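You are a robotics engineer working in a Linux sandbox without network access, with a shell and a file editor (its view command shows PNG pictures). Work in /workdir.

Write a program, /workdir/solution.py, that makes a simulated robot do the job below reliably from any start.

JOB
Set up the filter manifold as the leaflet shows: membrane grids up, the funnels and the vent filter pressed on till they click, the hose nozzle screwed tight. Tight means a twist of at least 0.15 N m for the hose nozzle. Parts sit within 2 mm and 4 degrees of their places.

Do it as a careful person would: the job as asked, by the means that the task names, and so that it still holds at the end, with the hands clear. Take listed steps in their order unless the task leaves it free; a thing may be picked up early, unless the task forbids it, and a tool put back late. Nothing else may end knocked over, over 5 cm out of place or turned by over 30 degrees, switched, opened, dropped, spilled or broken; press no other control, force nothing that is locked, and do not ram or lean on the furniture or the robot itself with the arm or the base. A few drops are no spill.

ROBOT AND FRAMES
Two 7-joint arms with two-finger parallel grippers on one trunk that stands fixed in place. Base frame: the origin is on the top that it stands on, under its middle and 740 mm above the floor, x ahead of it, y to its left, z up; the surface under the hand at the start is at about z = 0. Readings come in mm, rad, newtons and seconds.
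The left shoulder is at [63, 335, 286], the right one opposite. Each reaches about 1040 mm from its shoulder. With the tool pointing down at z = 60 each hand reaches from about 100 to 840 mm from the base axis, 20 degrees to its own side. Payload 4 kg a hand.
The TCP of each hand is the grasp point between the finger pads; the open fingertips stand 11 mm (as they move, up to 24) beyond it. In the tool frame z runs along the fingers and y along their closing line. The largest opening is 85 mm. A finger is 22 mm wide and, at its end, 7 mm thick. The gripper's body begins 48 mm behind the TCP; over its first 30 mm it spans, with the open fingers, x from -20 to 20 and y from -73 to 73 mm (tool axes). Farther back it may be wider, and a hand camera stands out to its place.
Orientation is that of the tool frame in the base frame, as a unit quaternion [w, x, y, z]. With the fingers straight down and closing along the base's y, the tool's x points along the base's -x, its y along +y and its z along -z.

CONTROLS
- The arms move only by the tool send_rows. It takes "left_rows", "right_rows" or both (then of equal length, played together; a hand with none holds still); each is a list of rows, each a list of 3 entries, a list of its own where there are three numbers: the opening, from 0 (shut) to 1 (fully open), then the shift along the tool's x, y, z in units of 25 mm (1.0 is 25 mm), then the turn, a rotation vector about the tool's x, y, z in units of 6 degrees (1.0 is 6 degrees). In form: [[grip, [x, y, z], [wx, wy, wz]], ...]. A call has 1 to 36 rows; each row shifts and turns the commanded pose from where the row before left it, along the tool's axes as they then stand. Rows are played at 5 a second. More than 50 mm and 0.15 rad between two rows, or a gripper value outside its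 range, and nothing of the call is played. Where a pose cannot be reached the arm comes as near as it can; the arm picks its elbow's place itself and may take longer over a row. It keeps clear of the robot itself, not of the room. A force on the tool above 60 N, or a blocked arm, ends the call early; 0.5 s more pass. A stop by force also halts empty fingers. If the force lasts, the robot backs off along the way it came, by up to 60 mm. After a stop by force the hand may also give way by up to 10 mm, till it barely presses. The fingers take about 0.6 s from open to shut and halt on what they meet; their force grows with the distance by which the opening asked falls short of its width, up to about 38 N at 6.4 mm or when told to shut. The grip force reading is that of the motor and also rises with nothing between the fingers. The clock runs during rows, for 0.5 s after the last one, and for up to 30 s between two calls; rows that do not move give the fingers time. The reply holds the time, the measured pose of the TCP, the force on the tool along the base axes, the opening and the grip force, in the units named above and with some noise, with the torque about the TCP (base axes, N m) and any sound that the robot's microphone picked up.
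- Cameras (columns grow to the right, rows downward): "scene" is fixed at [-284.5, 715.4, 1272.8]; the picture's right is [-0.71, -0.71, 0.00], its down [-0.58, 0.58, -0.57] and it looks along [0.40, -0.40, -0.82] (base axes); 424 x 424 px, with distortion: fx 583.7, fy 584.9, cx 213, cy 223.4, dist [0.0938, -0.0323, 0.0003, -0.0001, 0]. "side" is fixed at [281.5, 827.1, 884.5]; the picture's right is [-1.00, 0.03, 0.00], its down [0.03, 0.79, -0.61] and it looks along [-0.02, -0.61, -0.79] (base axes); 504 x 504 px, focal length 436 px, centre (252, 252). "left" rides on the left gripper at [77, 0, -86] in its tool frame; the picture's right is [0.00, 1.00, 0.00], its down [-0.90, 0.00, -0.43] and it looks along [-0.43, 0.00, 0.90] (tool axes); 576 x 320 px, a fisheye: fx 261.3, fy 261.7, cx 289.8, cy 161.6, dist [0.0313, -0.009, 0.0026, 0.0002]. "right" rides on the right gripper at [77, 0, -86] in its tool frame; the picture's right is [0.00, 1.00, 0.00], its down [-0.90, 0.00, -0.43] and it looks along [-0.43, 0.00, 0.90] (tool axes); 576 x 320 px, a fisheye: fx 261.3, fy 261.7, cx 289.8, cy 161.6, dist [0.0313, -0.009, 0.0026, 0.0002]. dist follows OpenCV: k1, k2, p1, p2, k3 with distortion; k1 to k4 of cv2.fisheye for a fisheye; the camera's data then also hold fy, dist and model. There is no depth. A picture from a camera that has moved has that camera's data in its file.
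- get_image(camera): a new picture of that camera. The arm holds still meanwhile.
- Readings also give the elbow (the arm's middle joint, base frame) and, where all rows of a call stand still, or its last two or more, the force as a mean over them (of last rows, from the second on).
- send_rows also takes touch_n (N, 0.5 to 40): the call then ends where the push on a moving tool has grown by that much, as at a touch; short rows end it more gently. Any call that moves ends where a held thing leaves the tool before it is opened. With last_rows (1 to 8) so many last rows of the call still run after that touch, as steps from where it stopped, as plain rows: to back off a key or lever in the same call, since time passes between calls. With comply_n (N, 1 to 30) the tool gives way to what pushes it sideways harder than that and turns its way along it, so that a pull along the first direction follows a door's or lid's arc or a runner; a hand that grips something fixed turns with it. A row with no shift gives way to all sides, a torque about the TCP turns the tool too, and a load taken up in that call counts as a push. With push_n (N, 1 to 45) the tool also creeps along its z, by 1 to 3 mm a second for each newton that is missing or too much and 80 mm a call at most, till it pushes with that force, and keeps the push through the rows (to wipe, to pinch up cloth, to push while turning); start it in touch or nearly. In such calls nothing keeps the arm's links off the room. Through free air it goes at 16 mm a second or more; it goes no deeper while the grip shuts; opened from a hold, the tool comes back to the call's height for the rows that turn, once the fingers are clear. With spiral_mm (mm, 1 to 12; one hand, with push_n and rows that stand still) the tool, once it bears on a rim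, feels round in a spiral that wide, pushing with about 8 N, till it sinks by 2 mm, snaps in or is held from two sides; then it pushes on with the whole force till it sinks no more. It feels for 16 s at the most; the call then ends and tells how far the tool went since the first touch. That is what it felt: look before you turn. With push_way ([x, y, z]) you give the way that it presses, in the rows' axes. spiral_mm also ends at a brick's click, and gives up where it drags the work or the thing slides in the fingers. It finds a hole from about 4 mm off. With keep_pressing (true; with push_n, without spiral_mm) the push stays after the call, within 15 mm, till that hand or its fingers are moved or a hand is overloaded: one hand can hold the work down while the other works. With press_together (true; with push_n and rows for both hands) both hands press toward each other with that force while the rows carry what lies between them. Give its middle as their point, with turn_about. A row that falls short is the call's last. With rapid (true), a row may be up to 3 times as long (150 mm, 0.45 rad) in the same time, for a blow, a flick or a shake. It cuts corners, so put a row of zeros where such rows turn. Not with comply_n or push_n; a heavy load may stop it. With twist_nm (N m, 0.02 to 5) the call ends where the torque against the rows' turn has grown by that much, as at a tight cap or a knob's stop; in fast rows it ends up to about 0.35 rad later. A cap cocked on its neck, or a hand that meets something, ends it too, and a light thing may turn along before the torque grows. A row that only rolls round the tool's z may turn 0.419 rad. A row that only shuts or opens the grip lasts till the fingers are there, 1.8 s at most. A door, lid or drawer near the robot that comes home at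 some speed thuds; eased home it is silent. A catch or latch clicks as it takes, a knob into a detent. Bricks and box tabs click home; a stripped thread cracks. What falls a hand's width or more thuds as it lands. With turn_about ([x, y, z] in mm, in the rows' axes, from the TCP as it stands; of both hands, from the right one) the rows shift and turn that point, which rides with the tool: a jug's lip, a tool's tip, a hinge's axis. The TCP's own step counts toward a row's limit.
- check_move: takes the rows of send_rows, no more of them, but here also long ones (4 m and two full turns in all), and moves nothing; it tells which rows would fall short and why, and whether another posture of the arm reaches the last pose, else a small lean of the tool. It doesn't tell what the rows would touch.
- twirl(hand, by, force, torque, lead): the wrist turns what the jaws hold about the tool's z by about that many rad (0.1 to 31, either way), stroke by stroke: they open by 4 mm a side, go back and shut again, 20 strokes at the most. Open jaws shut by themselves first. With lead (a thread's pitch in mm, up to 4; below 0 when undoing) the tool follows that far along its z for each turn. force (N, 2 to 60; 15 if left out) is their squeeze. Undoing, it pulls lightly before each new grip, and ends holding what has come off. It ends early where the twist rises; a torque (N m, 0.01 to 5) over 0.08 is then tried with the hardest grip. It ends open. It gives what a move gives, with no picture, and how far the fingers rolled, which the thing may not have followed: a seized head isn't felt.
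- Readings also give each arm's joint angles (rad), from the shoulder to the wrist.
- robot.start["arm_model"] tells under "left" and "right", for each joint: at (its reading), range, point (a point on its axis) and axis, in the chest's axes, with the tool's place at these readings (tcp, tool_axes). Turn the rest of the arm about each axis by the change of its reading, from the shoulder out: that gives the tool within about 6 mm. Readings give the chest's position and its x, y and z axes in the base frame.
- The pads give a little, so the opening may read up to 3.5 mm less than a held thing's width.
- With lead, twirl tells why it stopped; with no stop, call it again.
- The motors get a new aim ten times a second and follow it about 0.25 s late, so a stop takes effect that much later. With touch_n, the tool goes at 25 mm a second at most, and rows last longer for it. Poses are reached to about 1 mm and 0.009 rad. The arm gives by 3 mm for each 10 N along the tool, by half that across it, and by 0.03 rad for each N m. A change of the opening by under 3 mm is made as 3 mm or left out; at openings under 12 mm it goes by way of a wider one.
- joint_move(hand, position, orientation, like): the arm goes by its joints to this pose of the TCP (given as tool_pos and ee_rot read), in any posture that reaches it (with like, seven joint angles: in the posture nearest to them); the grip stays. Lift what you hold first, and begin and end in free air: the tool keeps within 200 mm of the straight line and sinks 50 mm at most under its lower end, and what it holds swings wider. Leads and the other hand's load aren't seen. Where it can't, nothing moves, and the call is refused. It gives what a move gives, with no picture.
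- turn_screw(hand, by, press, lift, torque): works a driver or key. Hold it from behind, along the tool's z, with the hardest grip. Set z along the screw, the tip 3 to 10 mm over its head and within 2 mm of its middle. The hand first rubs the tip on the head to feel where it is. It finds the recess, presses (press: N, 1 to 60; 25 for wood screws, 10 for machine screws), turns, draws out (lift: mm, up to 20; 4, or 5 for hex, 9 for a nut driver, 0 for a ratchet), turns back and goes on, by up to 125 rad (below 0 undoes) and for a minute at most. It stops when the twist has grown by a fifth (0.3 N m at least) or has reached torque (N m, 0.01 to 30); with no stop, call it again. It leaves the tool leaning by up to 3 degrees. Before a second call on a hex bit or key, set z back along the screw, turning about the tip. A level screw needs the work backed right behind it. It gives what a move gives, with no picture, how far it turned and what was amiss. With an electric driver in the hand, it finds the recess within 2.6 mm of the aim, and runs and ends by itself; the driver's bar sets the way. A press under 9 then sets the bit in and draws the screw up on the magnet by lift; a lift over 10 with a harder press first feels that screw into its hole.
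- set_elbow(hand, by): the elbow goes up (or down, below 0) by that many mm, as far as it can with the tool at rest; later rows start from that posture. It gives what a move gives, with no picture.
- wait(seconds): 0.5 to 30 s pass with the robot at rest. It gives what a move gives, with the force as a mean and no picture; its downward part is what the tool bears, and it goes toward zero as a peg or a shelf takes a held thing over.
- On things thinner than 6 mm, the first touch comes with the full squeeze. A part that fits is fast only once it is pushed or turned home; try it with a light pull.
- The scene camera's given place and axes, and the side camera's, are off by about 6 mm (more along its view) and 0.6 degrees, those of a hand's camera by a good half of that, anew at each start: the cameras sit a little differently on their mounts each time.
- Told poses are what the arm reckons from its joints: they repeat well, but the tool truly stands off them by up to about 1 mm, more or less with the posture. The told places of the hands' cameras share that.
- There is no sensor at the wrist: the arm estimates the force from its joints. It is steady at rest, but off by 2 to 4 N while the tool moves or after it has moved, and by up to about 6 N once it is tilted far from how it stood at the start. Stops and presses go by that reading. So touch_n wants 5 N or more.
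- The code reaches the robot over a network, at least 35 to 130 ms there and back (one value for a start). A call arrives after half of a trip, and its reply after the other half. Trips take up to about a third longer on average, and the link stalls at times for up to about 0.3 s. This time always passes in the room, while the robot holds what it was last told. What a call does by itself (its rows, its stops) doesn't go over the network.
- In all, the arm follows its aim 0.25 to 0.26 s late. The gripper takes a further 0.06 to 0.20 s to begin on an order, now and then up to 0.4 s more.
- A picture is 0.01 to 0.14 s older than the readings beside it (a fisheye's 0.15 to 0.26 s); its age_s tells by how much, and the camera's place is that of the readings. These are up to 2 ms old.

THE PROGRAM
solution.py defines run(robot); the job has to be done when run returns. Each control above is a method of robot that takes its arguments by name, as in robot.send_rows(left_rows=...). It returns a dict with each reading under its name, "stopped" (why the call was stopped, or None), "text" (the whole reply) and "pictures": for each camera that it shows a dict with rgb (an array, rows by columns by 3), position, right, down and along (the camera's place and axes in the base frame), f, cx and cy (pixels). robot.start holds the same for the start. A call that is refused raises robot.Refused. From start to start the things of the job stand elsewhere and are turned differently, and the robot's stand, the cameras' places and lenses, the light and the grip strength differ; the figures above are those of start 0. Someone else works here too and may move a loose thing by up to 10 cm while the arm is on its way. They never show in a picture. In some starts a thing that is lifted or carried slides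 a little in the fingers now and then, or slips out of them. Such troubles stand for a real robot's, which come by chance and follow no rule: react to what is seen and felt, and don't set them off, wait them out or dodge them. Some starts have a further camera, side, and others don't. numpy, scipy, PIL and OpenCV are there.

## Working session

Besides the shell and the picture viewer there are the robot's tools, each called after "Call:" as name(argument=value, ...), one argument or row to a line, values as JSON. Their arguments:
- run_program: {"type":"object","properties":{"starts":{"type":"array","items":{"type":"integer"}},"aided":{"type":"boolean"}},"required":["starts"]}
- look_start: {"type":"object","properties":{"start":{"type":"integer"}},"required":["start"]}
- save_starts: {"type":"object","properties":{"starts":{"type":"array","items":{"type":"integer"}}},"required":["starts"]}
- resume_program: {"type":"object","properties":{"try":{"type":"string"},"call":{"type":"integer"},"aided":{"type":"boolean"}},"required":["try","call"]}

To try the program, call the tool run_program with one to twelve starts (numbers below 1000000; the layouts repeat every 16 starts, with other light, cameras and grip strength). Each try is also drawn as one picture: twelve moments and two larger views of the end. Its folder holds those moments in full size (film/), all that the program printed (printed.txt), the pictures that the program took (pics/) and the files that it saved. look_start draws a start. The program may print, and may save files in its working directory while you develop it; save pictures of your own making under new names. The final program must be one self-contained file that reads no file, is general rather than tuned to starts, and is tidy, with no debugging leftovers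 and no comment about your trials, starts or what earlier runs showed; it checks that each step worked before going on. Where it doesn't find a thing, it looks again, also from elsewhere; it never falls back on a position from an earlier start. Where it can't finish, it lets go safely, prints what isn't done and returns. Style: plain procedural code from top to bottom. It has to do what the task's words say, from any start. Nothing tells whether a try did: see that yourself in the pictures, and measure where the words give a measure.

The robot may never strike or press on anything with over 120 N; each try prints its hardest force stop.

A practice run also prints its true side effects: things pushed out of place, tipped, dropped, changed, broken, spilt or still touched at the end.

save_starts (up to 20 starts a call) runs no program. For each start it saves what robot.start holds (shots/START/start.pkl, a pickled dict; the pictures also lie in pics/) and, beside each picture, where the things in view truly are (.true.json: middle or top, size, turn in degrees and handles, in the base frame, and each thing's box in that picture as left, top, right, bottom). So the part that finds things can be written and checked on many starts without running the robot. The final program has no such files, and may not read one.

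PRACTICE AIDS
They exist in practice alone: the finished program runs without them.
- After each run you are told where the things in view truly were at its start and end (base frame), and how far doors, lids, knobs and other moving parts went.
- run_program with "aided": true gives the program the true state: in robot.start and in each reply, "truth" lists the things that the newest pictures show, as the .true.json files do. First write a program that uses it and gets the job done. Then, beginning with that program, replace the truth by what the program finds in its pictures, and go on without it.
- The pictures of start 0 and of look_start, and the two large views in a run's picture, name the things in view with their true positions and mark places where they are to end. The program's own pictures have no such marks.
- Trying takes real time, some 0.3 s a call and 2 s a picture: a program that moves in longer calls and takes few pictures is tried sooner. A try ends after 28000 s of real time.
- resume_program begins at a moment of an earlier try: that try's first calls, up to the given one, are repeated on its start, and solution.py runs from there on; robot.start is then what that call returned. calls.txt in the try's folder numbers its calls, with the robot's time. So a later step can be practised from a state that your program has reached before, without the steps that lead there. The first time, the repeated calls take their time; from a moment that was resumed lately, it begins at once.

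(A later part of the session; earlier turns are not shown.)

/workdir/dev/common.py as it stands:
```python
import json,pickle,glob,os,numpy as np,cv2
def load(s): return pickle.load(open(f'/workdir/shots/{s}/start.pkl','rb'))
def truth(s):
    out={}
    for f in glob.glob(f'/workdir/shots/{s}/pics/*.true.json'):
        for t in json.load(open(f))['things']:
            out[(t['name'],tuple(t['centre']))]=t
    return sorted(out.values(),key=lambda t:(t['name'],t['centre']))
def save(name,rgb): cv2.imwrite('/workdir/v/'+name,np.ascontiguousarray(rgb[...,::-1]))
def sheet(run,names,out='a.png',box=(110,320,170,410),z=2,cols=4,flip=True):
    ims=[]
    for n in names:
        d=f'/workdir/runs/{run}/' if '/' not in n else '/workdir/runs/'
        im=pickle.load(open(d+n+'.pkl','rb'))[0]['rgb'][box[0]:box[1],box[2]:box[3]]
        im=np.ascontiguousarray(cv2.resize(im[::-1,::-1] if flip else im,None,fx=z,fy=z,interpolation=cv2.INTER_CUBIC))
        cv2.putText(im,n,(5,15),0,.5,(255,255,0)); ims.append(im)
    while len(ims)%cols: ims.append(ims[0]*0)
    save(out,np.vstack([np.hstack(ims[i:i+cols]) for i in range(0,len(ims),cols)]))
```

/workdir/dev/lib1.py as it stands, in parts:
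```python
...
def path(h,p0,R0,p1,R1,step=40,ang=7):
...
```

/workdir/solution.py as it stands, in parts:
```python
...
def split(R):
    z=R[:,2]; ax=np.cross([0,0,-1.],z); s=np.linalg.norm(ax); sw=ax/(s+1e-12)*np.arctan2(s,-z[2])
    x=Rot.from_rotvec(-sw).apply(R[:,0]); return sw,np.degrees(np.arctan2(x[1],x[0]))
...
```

View /workdir/start0/pics/000_side.png

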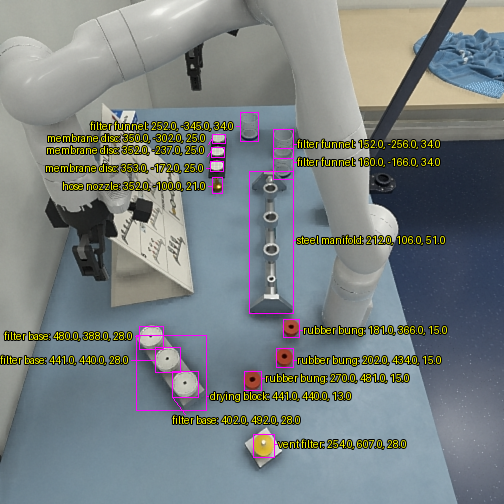

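```bash
cd /workdir/dev; cat > lay.py <<'E'
from common import *
import sys
W=620;H=420
ims=[]
for s in range(16):
    im=np.full((H,W,3),255,np.uint8)
    def px(p): return (int(W/2-p[1]*0.38),int(H-60-p[0]*0.42))
    for b in ((60,330),(60,-330)): cv2.circle(im,px(b),int(46*.4),(0,0,0),2)
    cv2.circle(im,px((0,0)),int(55*.4),(0,0,0),2)
    for t in truth(s):
        c=np.array(t['centre'][:2]); a=np.radians(t['yaw']); u=np.array([np.cos(a),np.sin(a)]); v=np.array([-u[1],u[0]])
        col={'rubber bung':(200,0,0),'filter base':(0,0,200),'membrane disc':(0,150,0),'filter funnel':(0,150,200),'vent filter':(200,170,0),'hose nozzle':(200,100,0)}.get(t['name'])
        if col: cv2.circle(im,px(c),int(t['size'][0]/2*.4),col,-1)
        else:
            pts=[px(c+u*i*t['size'][0]/2+v*j*t['size'][1]/2) for i,j in((1,1),(1,-1),(-1,-1),(-1,1))]
            cv2.polylines(im,[np.array(pts)],True,(90,90,90),1)
    cv2.putText(im,str(s),(5,20),0,.7,(0,0,0)); cv2.rectangle(im,(0,0),(W-1,H-1),(0,0,0))
    ims.append(im)
save('lay.png',cv2.resize(np.vstack([np.hstack(ims[i:i+4]) for i in range(0,16,4)]),None,fx=.75,fy=.75,interpolation=cv2.INTER_AREA))
print({t['name'] for s in range(16) for t in truth(s)})
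E
python lay.py; python - <<'E'
import sys; sys.path.insert(0,'/workdir/dev')
from common import *
sheet('004_start8',['L0','L1','L2','L3','R0','R1'],'a.png',box=(0,320,0,576),z=1,cols=3)
E
```

```text
{'membrane rest', 'leaflet', 'filter funnel', 'drying block', 'membrane carton', 'hose nozzle', 'rubber bung', 'steel manifold', 'vent filter', 'membrane disc', 'filter base'}
```

View /workdir/v/lay.png

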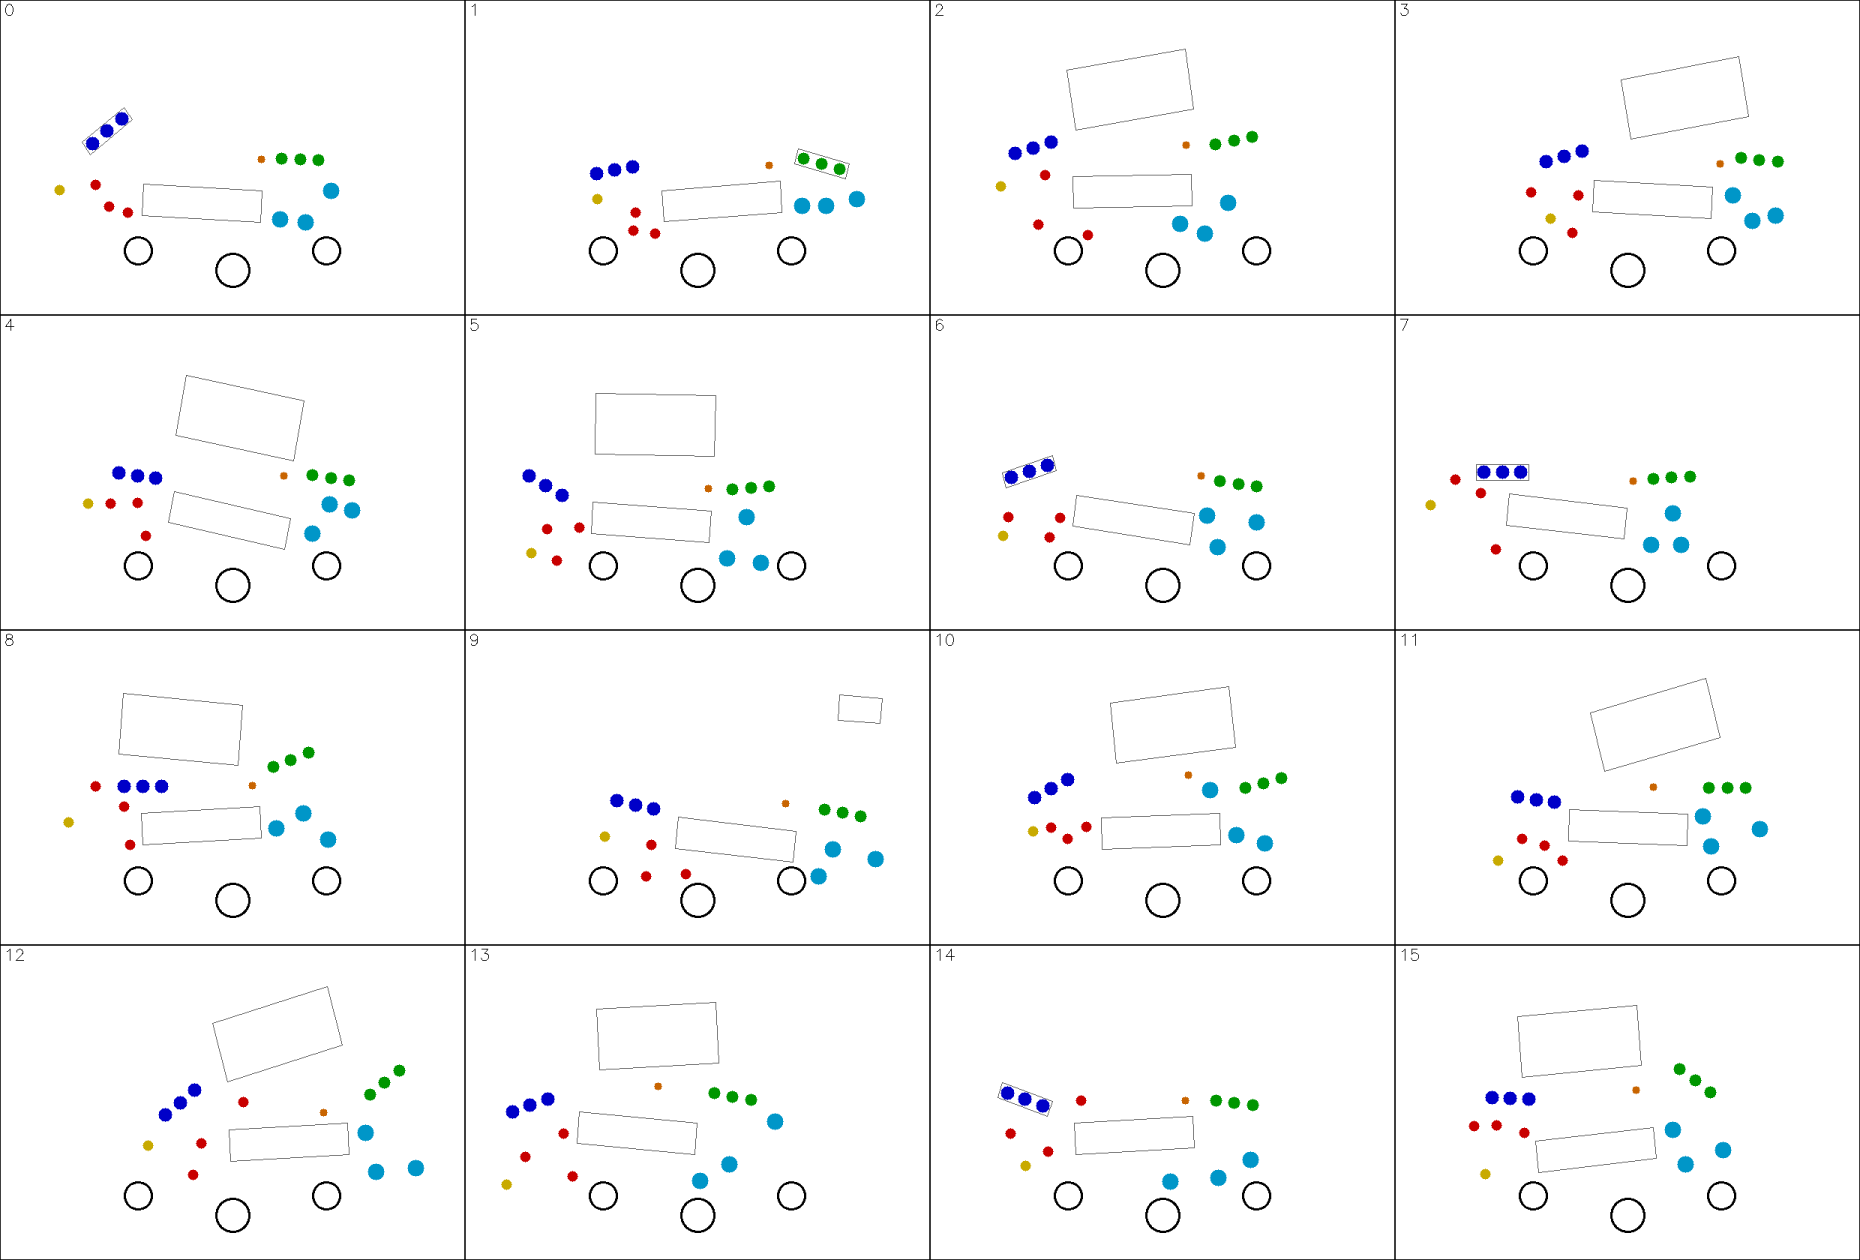

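View /workdir/v/a.png

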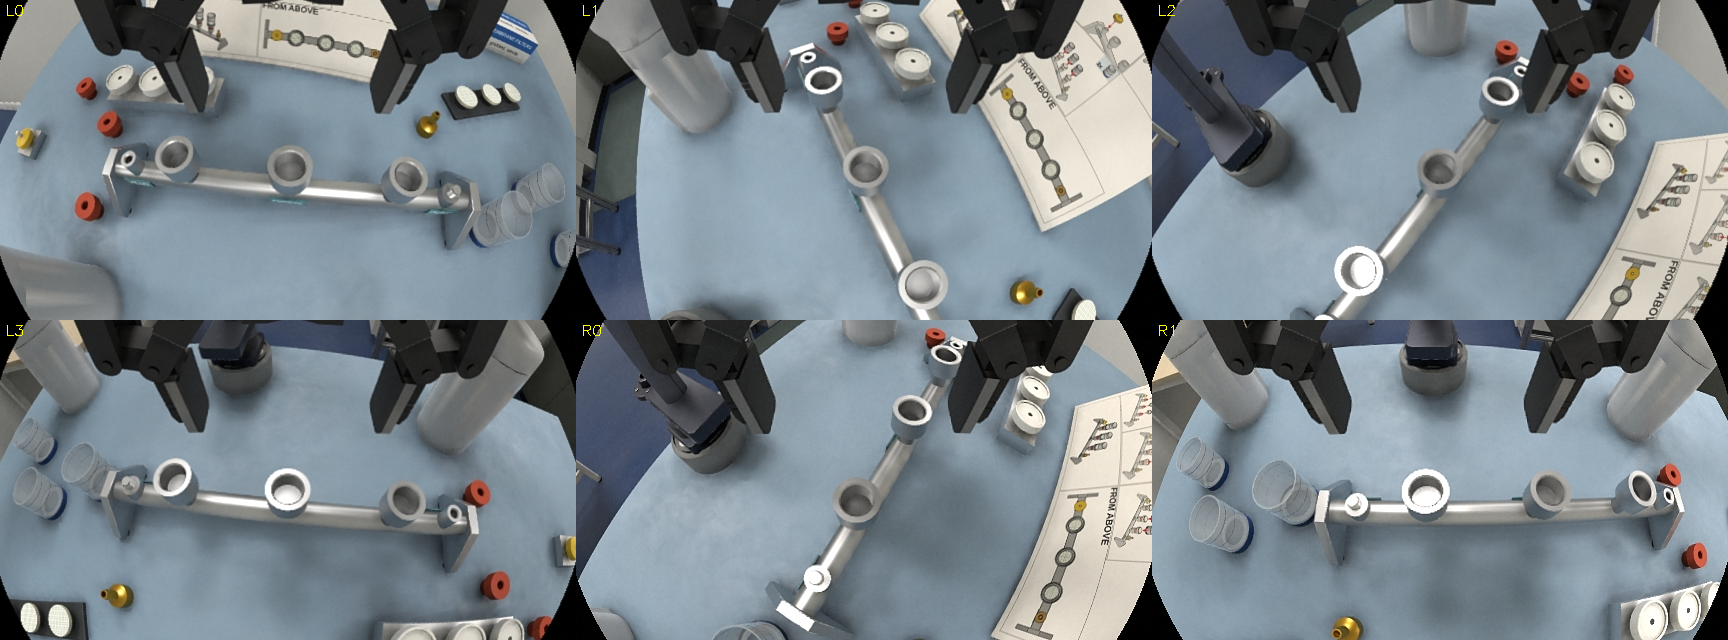

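```bash
cd /workdir/dev; python - <<'E'
from common import *
s=load(8)
print(s.keys()); p=s['pictures']['left']; print({k:v for k,v in p.items() if k!='rgb'})
import pprint; pprint.pprint(s['arm_model'],width=200,compact=True)
E
ls ../runs/007_start8 | head -60; ls ../runs/007_start8/pics | head; head -20 ../runs/007_start8/calls.txt | cut -c1-200; du -sh ../runs; df -h /workdir
```

```text
dict_keys(['stopped', 'text', 'time_s', 'left_tool_pos', 'left_ee_rot', 'left_force', 'left_moment', 'left_grip_width', 'left_gripper_force', 'left_joint angles', 'left_elbow', 'right_tool_pos', 'right_ee_rot', 'right_force', 'right_moment', 'right_grip_width', 'right_gripper_force', 'right_joint angles', 'right_elbow', 'chest position', 'chest axes', 'pictures', 'arm_model'])
{'position': array([328.8, 216.5, 408.7]), 'right': array([6.e-04, 1.e+00, 1.e-04]), 'down': array([ 9.007e-01, -6.000e-04,  4.344e-01]), 'along': array([ 4.344e-01, -1.000e-04, -9.007e-01]), 'f': 261.3, 'cx': 289.8, 'cy': 161.6, 'fy': 261.7, 'dist': array([ 0.0313, -0.009 ,  0.0026,  0.0002]), 'model': 'fisheye', 'age_s': 0.19}
{'left': {'at': [-0.08988, 0.16179, -0.47386, 1.65178, 0.07784, 1.34233, 2.74401],
          'axis': [[0.0, 0.0, -1.0], [-0.0898, 0.996, 0.0], [0.1604, 0.0145, 0.987], [0.3687, 0.9266, -0.0735], [0.8996, -0.3756, -0.2227], [0.3858, 0.9226, 0.0024], [0.0045, 0.0007, -1.0]],
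          'point': [[60.0, 330.0, -128.3], [59.5, 335.4, 0.0], [92.7, 344.7, 207.7], [124.1, 341.9, 415.8], [309.2, 257.7, 369.8], [404.5, 217.7, 346.2], [405.2, 217.7, 178.8]],
          'range': [[-3.05433, 3.05433], [-2.19911, 2.19911], [-3.05433, 3.05433], [0.03491, 2.53073], [-3.05433, 3.05433], [-2.04204, 2.04204], [-3.05433, 3.05433]],
          'slides': [False, False, False, False, False, False, False],
          'tcp': [405.8, 217.8, 36.7],
          'tool_axes': [[-1.0, -0.0015, -0.0045], [-0.0015, 1.0, 0.0007], [0.0045, 0.0007, -1.0]]},
 'right': {'at': [0.2693, 0.37961, -0.40038, 1.37724, 0.14731, 1.41337, 2.47383],
           'axis': [[0.0, 0.0, 1.0], [-0.2661, 0.9639, 0.0], [-0.3572, -0.0986, -0.9288], [-0.594, 0.7914, 0.1444], [-0.7761, -0.611, 0.1562], [-0.6187, 0.7857, -0.0006], [-0.0008, 0.0001, 1.0]],
           'point': [[60.0, -330.0, -128.3], [61.4, -335.2, 0.0], [138.3, -320.6, 195.4], [209.7, -294.8, 391.8], [367.6, -162.4, 360.1], [449.7, -97.5, 343.6], [449.7, -97.4, 176.1]],
           'range': [[-3.05433, 3.05433], [-2.19911, 2.19911], [-3.05433, 3.05433], [0.03491, 2.53073], [-3.05433, 3.05433], [-2.04204, 2.04204], [-3.05433, 3.05433]],
           'slides': [False, False, False, False, False, False, False],
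           'tcp': [449.9, -97.4, 34.1],
           'tool_axes': [[-1.0, 0.0008, -0.0008], [0.0008, 1.0, -0.0001], [0.0008, -0.0001, -1.0]]}}
base_after.pkl
base_grip.pkl
base_held.pkl
base_hover.pkl
base_in.pkl
base_near.pkl
base_pre.pkl
bung_after.pkl
bung_grip.pkl
bung_held.pkl
bung_hover.pkl
bung_in.pkl
bung_near.pkl
bung_pre.pkl
calls.txt
film
film.png
fun_after.pkl
fun_grip.pkl
fun_held.pkl
fun_hover.pkl
fun_in.pkl
fun_near.pkl
fun_pre.pkl
mem_after.pkl
mem_grip.pkl
mem_held.pkl
mem_hover.pkl
mem_in.pkl
mem_near.pkl
mem_pre.pkl
pics
printed.txt
solution.py
vf_after.pkl
vf_grip.pkl
vf_held.pkl
vf_hover.pkl
vf_in.pkl
vf_near.pkl
vf_pre.pkl
069_left.json
069_left.png
075_left.json
075_left.png
079_left.json
079_left.png
082_left.json
082_left.png
091_left.json
091_left.png
1 7.8 s send_rows
2 9.6 s send_rows
3 10.5 s send_rows
4 14.9 s send_rows
5 16.7 s send_rows
6 16.7 s get_image
7 18.3 s send_rows
8 19.1 s send_rows
9 19.8 s send_rows
10 20.6 s send_rows
11 22.1 s send_rows
12 22.1 s get_image
13 24.3 s send_rows
14 26.9 s send_rows
15 26.9 s get_image
16 28.3 s send_rows
17 30.1 s send_rows
18 30.9 s send_rows
19 31.6 s send_rows
20 31.7 s get_image
129M	../runs
Filesystem      Size  Used Avail Use% Mounted on
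/dev/vda        252G  1.6G   80G   2% /
```

```bash
cd /workdir/dev; python - <<'E'
from common import *
for s in range(16):
    d=load(s); m=d['arm_model']
    print(s,d['chest position'],m['left']['point'][0],m['right']['point'][0],d['left_tool_pos'],d['right_tool_pos'],np.round(d['left_joint angles'],1),np.round(d['right_joint angles'],1),[t['foot_top_z'] for t in truth(s) if 'manif' in t['name']], d['pictures']['left']['f'])
E
cat > hook.py <<'E'


# ---- development harness ----
import pickle as _pickle, time as _time, traceback as _tb, types as _types
_LOG = []
def _wrap(robot):
    proxy = _types.SimpleNamespace(start=robot.start, Refused=robot.Refused)
    def make(name):
        def call(**k):
            r = getattr(robot, name)(**k)
            who = [f.name + ':' + str(f.lineno) for f in _tb.extract_stack()[:-1] if f.filename == __file__]
            _LOG.append((name, k, r, who))
            return r
        return call
    for n in ('send_rows', 'get_image', 'check_move', 'twirl', 'joint_move', 'set_elbow', 'wait'):
        setattr(proxy, n, make(n))
    return proxy
_run = run
def run(robot):
    t = _time.process_time()
    _LOG.clear(); _LOG.append(('start', {}, robot.start, []))
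    try:
        _run(_wrap(robot))
    finally:
        _pickle.dump(_LOG, open('log.pkl', 'wb'))
        print('calls', len(_LOG), 'pics', sum(l[0] == 'get_image' for l in _LOG), 'cpu', round(_time.process_time() - t))
E
cat > t_survey.py <<'E'
import numpy as np
from types import SimpleNamespace
from scipy.spatial.transform import Rotation

COLUMN = {'left': np.array([60., 330.]), 'right': np.array([60., -330.])}
SIDE = {'left': 1, 'right': -1}
OTHER = {'left': 'right', 'right': 'left'}
FLIP = np.diag([1., -1., -1.])
job = SimpleNamespace()

def wrap(angle):
    return (angle + 180) % 360 - 180
def axes_of(pose):
    return Rotation.from_euler('ZYX', np.asarray(pose)[..., 3:] * [1, -1, 1], degrees=True).as_matrix() @ FLIP
def pose_of(place, axes):
    return np.concatenate([place, Rotation.from_matrix(axes @ FLIP).as_euler('ZYX', degrees=True) * [1, -1, 1]])
def reading(hand, name):
    return np.array(job.reply[f'{hand}_{name}'], float)
def tool_pose(hand):
    return pose_of(reading(hand, 'tool_pos'), Rotation.from_quat(np.roll(reading(hand, 'ee_rot'), -1)).as_matrix())
def bearing(hand, place):
    offset = place[..., :2] - COLUMN[hand]
    return np.degrees(np.arctan2(offset[..., 1], offset[..., 0]))
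def rows_along(hand, poses):
    axes = axes_of(poses)
    shifts = np.einsum('nij,ni->nj', axes[:-1], np.diff(poses[:, :3], axis=0)) / 25
    turns = Rotation.from_matrix(axes[:-1].transpose(0, 2, 1) @ axes[1:]).as_rotvec(degrees=True) / 6
    return [[job.opening[hand] / 85, s.tolist(), t.tolist()] for s, t in zip(shifts, turns)]
def send(hand, rows, **options):
    for first in range(0, len(rows), 36):
        job.reply = job.robot.send_rows(**{f'{hand}_rows': rows[first:first + 36]}, **options)
        if job.reply['stopped']:
            break
    return job.reply['stopped']
def spaced(poses, step):
    change = np.diff(poses, axis=0)
    effort = np.maximum(np.linalg.norm(change[:, :3], axis=1) / step, np.linalg.norm(change[:, 3:], axis=1) / 7) + 1e-9
    total = np.concatenate([[0], np.cumsum(effort)])
    marks = np.linspace(0, total[-1], int(total[-1]) + 2)
    return np.stack([np.interp(marks, total, column) for column in poses.T], 1)
def still(hand, count=1):
    return [[job.opening[hand] / 85, [0, 0, 0], [0, 0, 0]]] * count
def crossing(hand, start, goal):
    goal = np.array(goal, float)
    joints = np.degrees(reading(hand, 'joint angles'))
    wound = -SIDE[hand] * (joints[4] + joints[6])
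    wound += wrap(start[3] - bearing(hand, start) - wound)
    goal[3] = start[3] + wrap(goal[3] - bearing(hand, goal)) - wound + bearing(hand, goal) - bearing(hand, start)
    poses = np.linspace(start, goal, 100)
    for centre, radius in ((COLUMN[hand], 210), (COLUMN[OTHER[hand]], 210), (np.zeros(2), 190)):
        offset = poses[:, :2] - centre
        gap = np.linalg.norm(offset, axis=1)
        wanted = np.maximum(gap, np.minimum(radius, np.linspace(gap[0], gap[-1], 100)))
        poses[:, :2] = centre + offset * (wanted / gap)[:, None]
    return poses
def travel(hand, goal):
    start = tool_pose(hand)
    a = start.copy(); a[2] = max(a[2], 320)
    b = np.array(goal, float); b[2] = max(b[2], 320)
    c = crossing(hand, a, b)
    e = c[-1].copy(); e[2] = goal[2]
    send(hand, rows_along(hand, spaced(np.vstack([start, c, e]), 40)) + still(hand, 2))
    show(hand, 'go', goal)
def show(hand, tag, goal=None):
    r = job.reply
    extra = [l for l in r['text'].split('\n') if not l.startswith(('left_', 'right_', 'chest', 'time_s', 'stopped'))]
    p = tool_pose(hand)
    print(tag, hand[0], p.round(), '' if goal is None else wrap(p - goal).round(1), np.degrees(reading(hand, 'joint angles')).round(), reading(hand, 'elbow').round(), r['stopped'] or '', extra or '')
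def elbow(hand):
    try:
        job.reply = job.robot.set_elbow(hand=hand, by=300); show(hand, 'elbow')
    except job.robot.Refused as e:
        print('refused', e)

def run(robot):
    job.robot = robot; job.reply = robot.start; job.opening = {'left': 85, 'right': 85}
    for hand in ('left', 'right'):
        s = SIDE[hand]
        p = tool_pose(hand); p[2] = max(p[2], 330)
        travel(hand, [300, s * 400, 330, 0, 0, 0]); elbow(hand)
    for hand in ('left', 'right'):
        s = SIDE[hand]
        for x, y, yaw, lean in ((270, 110, 0, 0), (300, 110, 0, 25), (300, 330, 0, 25), (270, 330, 0, 0), (230, 540, 0, 0), (260, 540, 0, 25)):
            travel(hand, [x, s * y, 320, s * yaw, lean, 0]); robot.get_image(camera=hand)
        travel(hand, [170, s * 640, 330, s * 70, 0, 0]); elbow(hand)
E
cat t_survey.py hook.py > ../solution.py
```

```text
0 [-0.1, -0.1, 285.9] [60.0, 330.0, -128.3] [60.0, -330.0, -128.3] [509.4, 365.2, 305.5] [369.9, -68.8, 374.0] [ 0.5  0.4  0.9  1.5 -0.3  1.4 -2.7] [ 0.7  0.2 -0.   1.4  0.   1.5  2.4] [[0.0, 102.0]] 261.3
1 [0.2, -0.2, 285.9] [60.0, 330.0, -128.3] [60.0, -330.0, -128.3] [459.8, -1.7, 386.3] [419.7, -488.3, 289.8] [ 0.6  0.5 -0.2  0.9  0.1  1.7  2.4] [ 0.1  0.3  0.7  1.7 -0.2  1.3 -2.5] [[0.0, 102.0]] 261.3
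2 [0.0, -0.1, 285.7] [60.0, 330.0, -128.3] [60.0, -330.0, -128.3] [383.8, 255.5, 305.1] [368.6, -75.0, 367.5] [-0.9  0.6 -1.7  1.8  0.6  1.5  2.2] [ 0.5  0.2 -0.3  1.4  0.1  1.5  2.4] [[0.0, 102.0]] 261.3
3 [0.0, -0.0, 285.9] [60.0, 330.0, -128.3] [60.0, -330.0, -128.3] [459.8, -20.6, 386.0] [437.3, -485.7, 383.3] [ 0.6  0.6 -0.2  0.8  0.1  1.7  2.4] [ 0.3  0.3  1.   1.4 -0.2  1.6 -2.5] [[0.0, 102.0]] 261.3
4 [-0.1, -0.1, 285.9] [60.0, 330.0, -128.3] [60.0, -330.0, -128.3] [426.9, 172.3, 296.4] [487.3, -240.4, 307.2] [-0.1  0.3 -0.7  1.6  0.2  1.3  2.5] [-0.5  0.5 -1.1  1.5  0.5  1.5  2.5] [[0.0, 102.0]] 261.3
5 [0.1, -0.1, 285.9] [60.0, 330.0, -128.3] [60.0, -330.0, -128.3] [67.6, 680.2, 340.1] [375.1, 26.3, 345.3] [-1.4  0.1  0.2  1.7 -0.   1.4 -1.6] [ 0.9  0.4  0.   1.2 -0.   1.5  2.3] [[0.0, 102.0]] 261.3
6 [0.2, 0.0, 285.8] [60.0, 330.0, -128.3] [60.0, -330.0, -128.3] [382.1, 387.5, 303.9] [376.2, -23.2, 370.6] [ 1.1  0.4  1.7  1.8 -0.4  1.4 -2.4] [ 0.8  0.3 -0.   1.3  0.   1.5  2.4] [[0.0, 102.0]] 261.3
7 [-0.0, -0.0, 285.7] [60.0, 330.0, -128.3] [60.0, -330.0, -128.3] [420.7, 465.4, 327.8] [377.1, 1.2, 372.8] [ 0.5  0.3  1.1  1.6 -0.3  1.4 -2.5] [ 0.8  0.3  0.   1.2 -0.   1.6  2.3] [[0.0, 102.0]] 261.3
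8 [0.0, -0.1, 285.7] [60.0, 330.0, -128.3] [60.0, -330.0, -128.3] [405.8, 217.5, 322.6] [449.7, -97.6, 319.9] [-0.1  0.2 -0.5  1.7  0.1  1.3  2.7] [ 0.3  0.4 -0.4  1.4  0.1  1.4  2.5] [[0.0, 102.0]] 261.3
9 [0.1, 0.0, 285.8] [60.0, 330.0, -128.3] [60.0, -330.0, -128.3] [542.7, -19.6, 292.4] [430.9, -616.7, 282.7] [ 0.6  0.7 -0.1  0.8  0.1  1.6  2.5] [-0.4  0.4  0.4  1.4 -0.1  1.3 -2.3] [[0.0, 102.0]] 261.3
10 [0.2, -0.1, 285.7] [60.0, 330.0, -128.3] [60.0, -330.0, -128.3] [517.0, 257.2, 283.0] [431.5, -159.8, 304.6] [-0.5  0.7 -1.3  1.4  0.7  1.5  2.4] [-0.1  0.3 -0.8  1.6  0.2  1.3  2.5] [[0.0, 102.0]] 261.3
11 [0.0, 0.1, 285.7] [60.0, 330.0, -128.3] [60.0, -330.0, -128.3] [451.5, 86.9, 286.1] [453.6, -299.0, 330.2] [ 0.2  0.4 -0.5  1.4  0.2  1.3  2.4] [-0.8  0.6 -1.5  1.5  0.6  1.6  2.5] [[0.0, 102.0]] 261.3
12 [0.1, 0.1, 285.9] [60.0, 330.0, -128.3] [60.0, -330.0, -128.3] [543.3, -12.3, 317.6] [411.4, -630.1, 276.9] [ 0.6  0.7 -0.1  0.8  0.1  1.7  2.5] [-0.6  0.4  0.2  1.5 -0.1  1.3 -2.4] [[0.0, 102.0]] 261.3
13 [-0.0, -0.1, 285.9] [60.0, 330.0, -128.3] [60.0, -330.0, -128.3] [351.6, 541.0, 386.5] [372.3, 56.5, 319.7] [-0.3  0.1  0.4  1.5 -0.   1.5 -2.5] [ 0.9  0.5  0.   1.2 -0.   1.5  2.3] [[0.0, 102.0]] 261.3
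14 [0.0, -0.1, 285.7] [60.0, 330.0, -128.3] [60.0, -330.0, -128.3] [417.0, 428.7, 314.3] [375.9, -1.0, 356.6] [ 0.2  0.2  0.5  1.7 -0.1  1.3 -2.8] [ 0.8  0.3 -0.   1.3  0.   1.5  2.3] [[0.0, 102.0]] 261.3
15 [0.1, -0.1, 285.7] [60.0, 330.0, -128.3] [60.0, -330.0, -128.3] [453.2, 300.7, 366.7] [450.3, -92.2, 317.1] [ 2.3 -0.8  1.3  1.5  0.8  1.8  2.3] [ 0.4  0.4 -0.3  1.4  0.1  1.4  2.5] [[0.0, 102.0]] 261.3
```

Call:
run_program(
  starts=[9],
  aided=true,
)

```text
start 9: the program ran to its end; ended at 48 s after 32 calls; force stops 0; side effects: none; picture: runs/008_start9/film.png
truly, at the start (base frame, mm): steel manifold middle [191.0, -135.0, 51.0], turned -96.0 degrees; rubber bung middle [83.0, 41.0, 15.0], turned -101.0 degrees; rubber bung middle [74.0, 180.0, 15.0], turned -126.0 degrees; rubber bung middle [174.0, 163.0, 15.0], turned -74.0 degrees; filter base middle [315.0, 282.0, 28.0], turned -101.0 degrees; filter base middle [302.0, 218.0, 28.0], turned -101.0 degrees; filter base middle [290.0, 154.0, 28.0], turned -101.0 degrees; membrane disc middle [288.0, -445.0, 25.0], turned -99.0 degrees; membrane disc middle [277.0, -509.0, 25.0], turned -99.0 degrees; membrane disc middle [266.0, -573.0, 25.0], turned -99.0 degrees; filter funnel middle [74.0, -424.0, 34.0], turned -85.0 degrees; filter funnel middle [160.0, -476.0, 34.0], turned -96.0 degrees; filter funnel middle [129.0, -624.0, 34.0], turned -107.0 degrees; vent filter middle [202.0, 325.0, 28.0], turned -67.0 degrees; hose nozzle middle [306.0, -310.0, 21.0], turned -75.0 degrees; membrane carton middle [605.0, -570.0, 35.0], turned -94.0 degrees
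truly, at the end (base frame, mm): steel manifold middle [191.0, -135.0, 51.0], turned -96.0 degrees; rubber bung middle [83.0, 41.0, 15.0], turned -101.0 degrees; rubber bung middle [74.0, 180.0, 15.0], turned -126.0 degrees; rubber bung middle [174.0, 163.0, 15.0], turned -74.0 degrees; filter base middle [315.0, 282.0, 28.0], turned -101.0 degrees; filter base middle [302.0, 218.0, 28.0], turned -101.0 degrees; filter base middle [290.0, 154.0, 28.0], turned -101.0 degrees; membrane disc middle [288.0, -445.0, 25.0], turned -99.0 degrees; membrane disc middle [277.0, -509.0, 25.0], turned -99.0 degrees; membrane disc middle [266.0, -573.0, 25.0], turned -99.0 degrees; filter funnel middle [74.0, -424.0, 34.0], turned -85.0 degrees; filter funnel middle [160.0, -476.0, 34.0], turned -96.0 degrees; filter funnel middle [129.0, -624.0, 34.0], turned -107.0 degrees; vent filter middle [202.0, 325.0, 28.0], turned -67.0 degrees; hose nozzle middle [306.0, -310.0, 21.0], turned -75.0 degrees; membrane rest middle [277.0, -509.0, 11.0], turned -99.0 degrees
9 -0.4  0.6 -0.   0.3  0.2] [ 45. -18.  31. 116.  10.  79. -17.] [-25. 424. 687.]  ["left joints allow a turn about the tool's z of: [4.712, -3.142]"]
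go l [230. 541. 319.  -0.  -0.  -0.] [ 0.5  0.8 -1.3 -0.1 -0.2 -0.2] [ 45. -29.  64. 110.  26.  85.  13.] [-74. 478. 656.]  ["left joints allow a turn about the tool's z of: [3.491, -3.84]"]
go l [260. 539. 320.  -0.  25.   0.] [ 0.1 -0.7  0.5 -0.   0.1  0.1] [ 32. -45.  50. 120.  29.  67.  10.] [-182.  493.  589.]  ["left joints allow a turn about the tool's z of: [3.84, -4.363]"]
go l [170. 640. 330.  70.  -0.  -0.] [-0.2  0.4  0.2 -0.1 -0.2 -0. ] [ 34. -16.  89. 101.  16.  80. -18.] [-26. 402. 692.]  ["left joints allow a turn about the tool's z of: [4.189, -2.967]"]
elbow l [170. 640. 330.  70.  -0.  -0.]  [ 33. -12.  93. 101.  12.  79. -12.] [ -1. 384. 699.]  ['left hand out of reach, approached as far as the arm can: row 1']
go r [ 271. -110.  320.    0.    0.   -0.] [ 0.9  0.3 -0.4  0.   0.2 -0.2] [  4.   1. -43. 103.   1.  76. -47.] [  68. -337.  707.]  ["right joints allow a turn about the tool's z of: [2.094, -3.84]"]
go r [ 300. -110.  320.   -0.   25.    0.] [ 0.  -0.5  0.5 -0.2 -0.   0.1] [  5. -10. -48. 115.  15.  58. -61.] [ -16. -344.  699.]  ["right joints allow a turn about the tool's z of: [3.142, -4.189]"]
go r [ 300. -330.  319.   -0.   25.    0.] [ 0.   0.1 -1.3 -0.3 -0.   0.2] [ 12. -29.   6. 129.   7.  55. -10.] [-137. -378.  655.]  ["right joints allow a turn about the tool's z of: [4.887, -4.712]"]
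go r [ 270. -330.  321.    0.    0.   -0.] [ 0.1 -0.4  0.6  0.2  0.3 -0. ] [ 14. -14.  11. 116.   3.  78.  -4.] [ -38. -360.  694.]  ["right joints allow a turn about the tool's z of: [4.712, -4.712]"]
go r [ 230. -540.  320.   -0.   -0.   -0.] [-0.3 -0.3  0.1 -0.1 -0.3 -0.1] [  4.  -9.  47. 110.   7.  77.  41.] [  -2. -342.  702.]  ["right joints allow a turn about the tool's z of: [3.84, -3.491]"]
go r [ 260. -540.  320.   -0.   25.    0.] [ 0.5  0.5  0.3 -0.2  0.2  0.2] [  5. -25.  51. 120.   2.  58.  46.] [-115. -354.  668.]  ["right joints allow a turn about the tool's z of: [4.363, -3.84]"]
go r [ 170. -640.  330.  -70.   -0.   -0.] [ 0.5 -0.1  0.1  0.1 -0.  -0.2] [-21.   3.  52. 100.  -2.  78.   4.] [  80. -346.  706.]  ["right joints allow a turn about the tool's z of: [3.142, -2.967]"]
elbow r [ 170. -640.  330.  -70.    0.   -0.]  [-21.   3.  52. 101.  -2.  78.   4.] [  79. -346.  706.]  ['right hand out of reach, approached as far as the arm can: row 1']
calls 33 pics 12 cpu 0
```

```bash
cd /workdir; head -8 runs/008_start9/printed.txt | cut -c1-250; cat >> dev/common.py <<'E'
def log(run):
    return pickle.load(open(glob.glob(f'/workdir/runs/{int(run):03d}_*/log.pkl')[0],'rb'))
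def pics(run):
    return [(i,list(l[2]['pictures'].values())[0],l) for i,l in enumerate(log(run)) if l[0]=='get_image']
def tile(ims,out='a.png',cols=3,z=1,names=None,box=None,flip=True):
    o=[]
    for i,im in enumerate(ims):
        if box: im=im[box[0]:box[1],box[2]:box[3]]
        if im.ndim==2: im=np.stack([im]*3,-1)
        im=np.ascontiguousarray(cv2.resize(np.clip(im[::-1,::-1] if flip else im,0,255).astype(np.uint8),None,fx=z,fy=z,interpolation=cv2.INTER_CUBIC))
        cv2.putText(im,str(names[i] if names else i),(3,13),0,.45,(255,255,0)); o.append(im)
    while len(o)%cols: o.append(o[0]*0)
    save(out,np.vstack([np.hstack(o[i:i+cols]) for i in range(0,len(o),cols)]))
E
cd dev; python -c "
from common import *
tile([p['rgb'] for i,p,l in pics(8)])"
```

```text
go l [300. 400. 331.   0.  -0.   0.] [-0.4  0.   0.7  0.3 -0.1  0. ] [ 17. -10.  28. 110.   5.  79.   9.] [ -6. 357. 701.]  ["left joints allow a turn about the tool's z of: [4.189, -3.316]"]
elbow l [300. 400. 331.   0.  -0.   0.]  [ 17. -10.  28. 110.   5.  79.   9.] [ -5. 357. 701.]  ['left hand out of reach, approached as far as the arm can: row 1']
go r [ 300. -400.  330.    0.   -0.    0.] [-0.1  0.2  0.2  0.2 -0.2  0.1] [-16.  -8.   0. 109.   0.  79.  17.] [   4. -319.  703.]  ["right joints allow a turn about the tool's z of: [3.491, -2.793]"]
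elbow r [ 300. -400.  330.    0.   -0.    0.]  [-17.  -8.   0. 109.   0.  79.  17.] [   4. -319.  703.]  ['right hand out of reach, approached as far as the arm can: row 1']
go l [269. 110. 320.  -0.   0.  -0.] [-0.9 -0.2  0.5 -0.2  0.2 -0.1] [ 35.   0. -11. 104.   0.  76. -46.] [ 62. 335. 707.]  ["left joints allow a turn about the tool's z of: [3.84, -2.269]"]
go l [300. 111. 320.   0.  25.   0.] [-0.1  0.7 -0.2  0.1 -0.3  0.2] [ 39.  -7. -21. 115.  22.  60. -69.] [ 24. 367. 703.]  ["left joints allow a turn about the tool's z of: [4.363, -1.92]"]
go l [300. 330. 319.   0.  25.  -0.] [-0.2  0.4 -1.1  0.  -0.  -0.1] [ 39. -32.  17. 129.  21.  59. -30.] [-109.  471.  645.]  ["left joints allow a turn about the tool's z of: [3.491, -4.887]"]
go l [271. 330. 321.  -0.   0.   0.] [ 0.9 -0.4  0.6 -0.   0.3  0.2] [ 45. -18.  31. 116.  10.  79. -17.] [-25. 424. 687.]  ["left joints allow a turn about the tool's z of: [4.712, -3.142]"]
```

View /workdir/v/a.png

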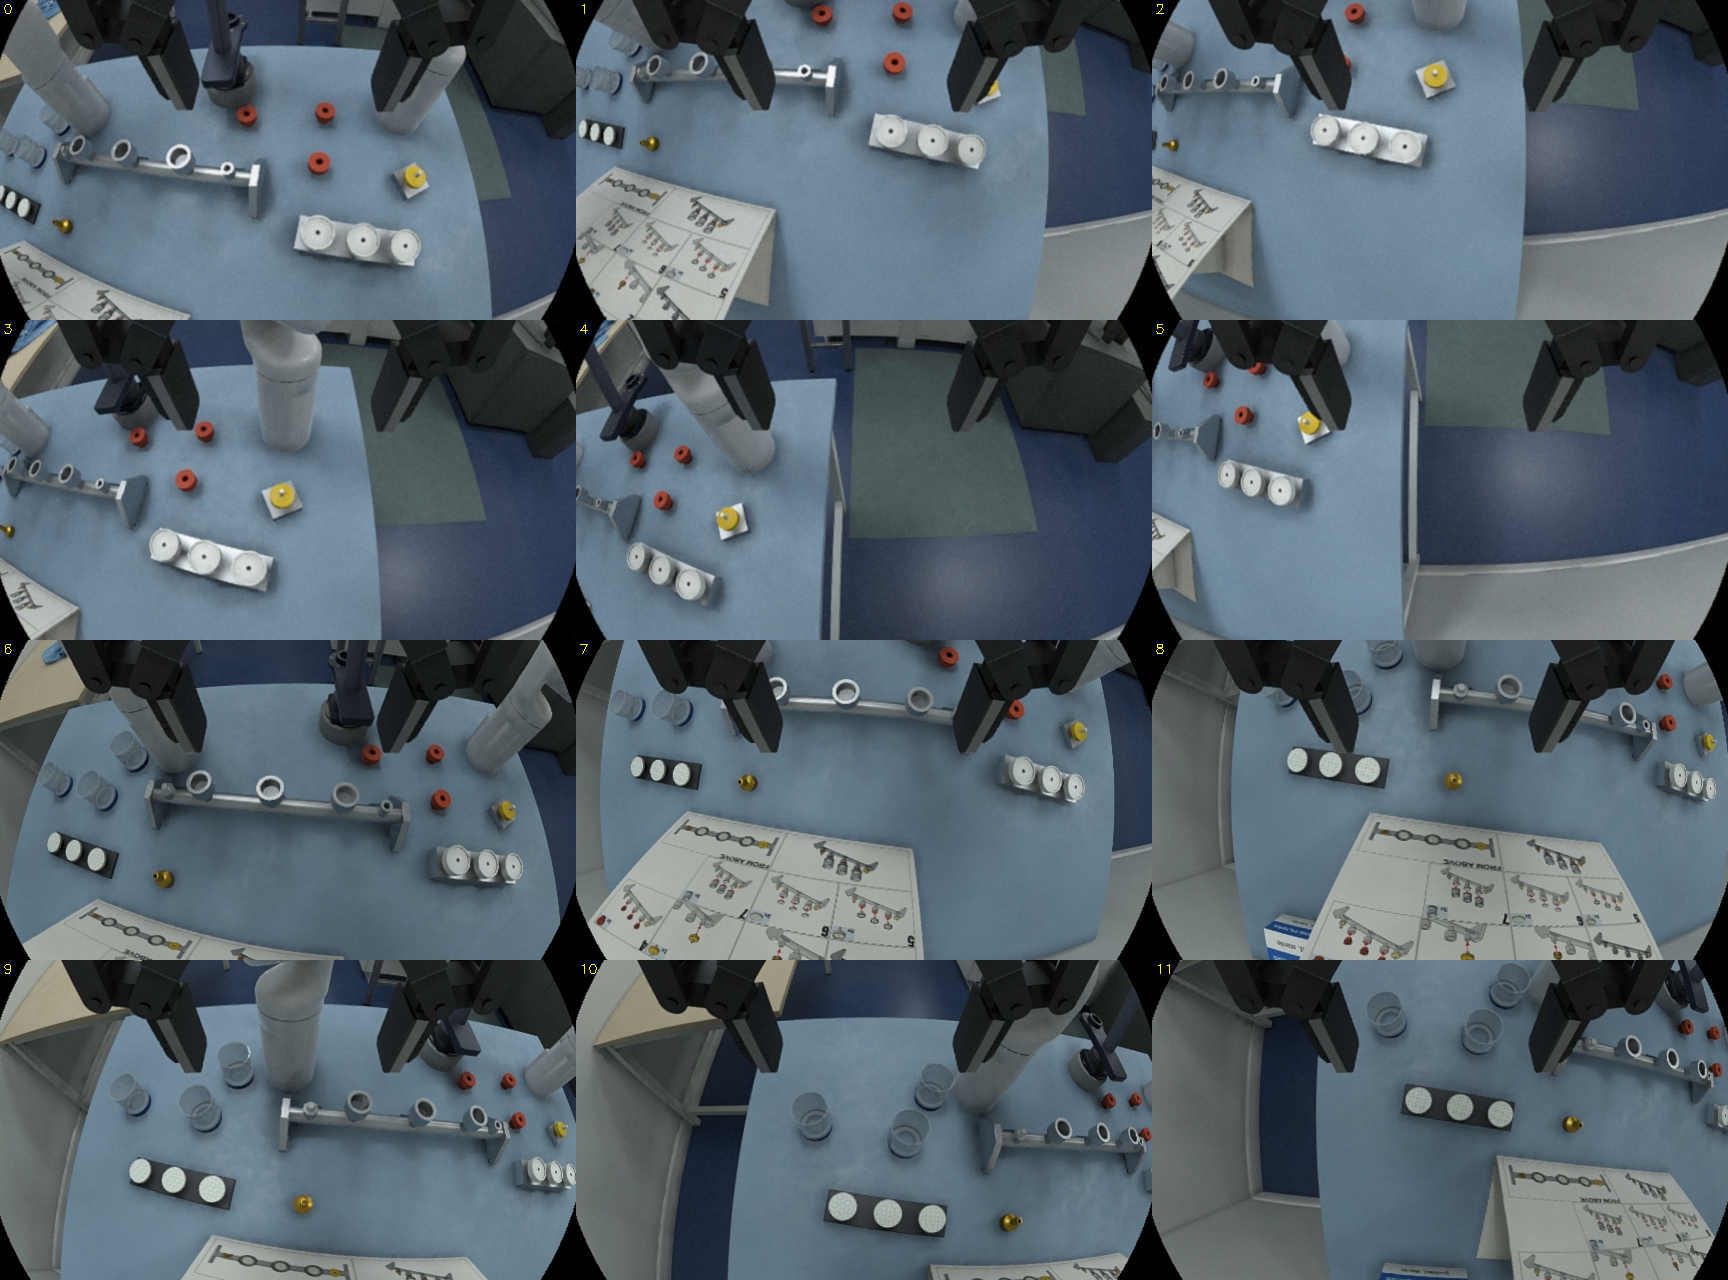

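```bash
cd /workdir/dev; python -c "
from common import *
sheet('007_start8',['fun_pre','fun_grip','fun_held','fun_hover','fun_near','fun_after'],'a.png',box=(90,320,190,390),z=3,cols=3)
sheet('007_start8',['mem_pre','mem_held','mem_hover','mem_after','vf_pre','vf_held','vf_hover','vf_after'],'b.png',box=(130,320,210,370),z=3,cols=4)"
```

```text
(no output)
```

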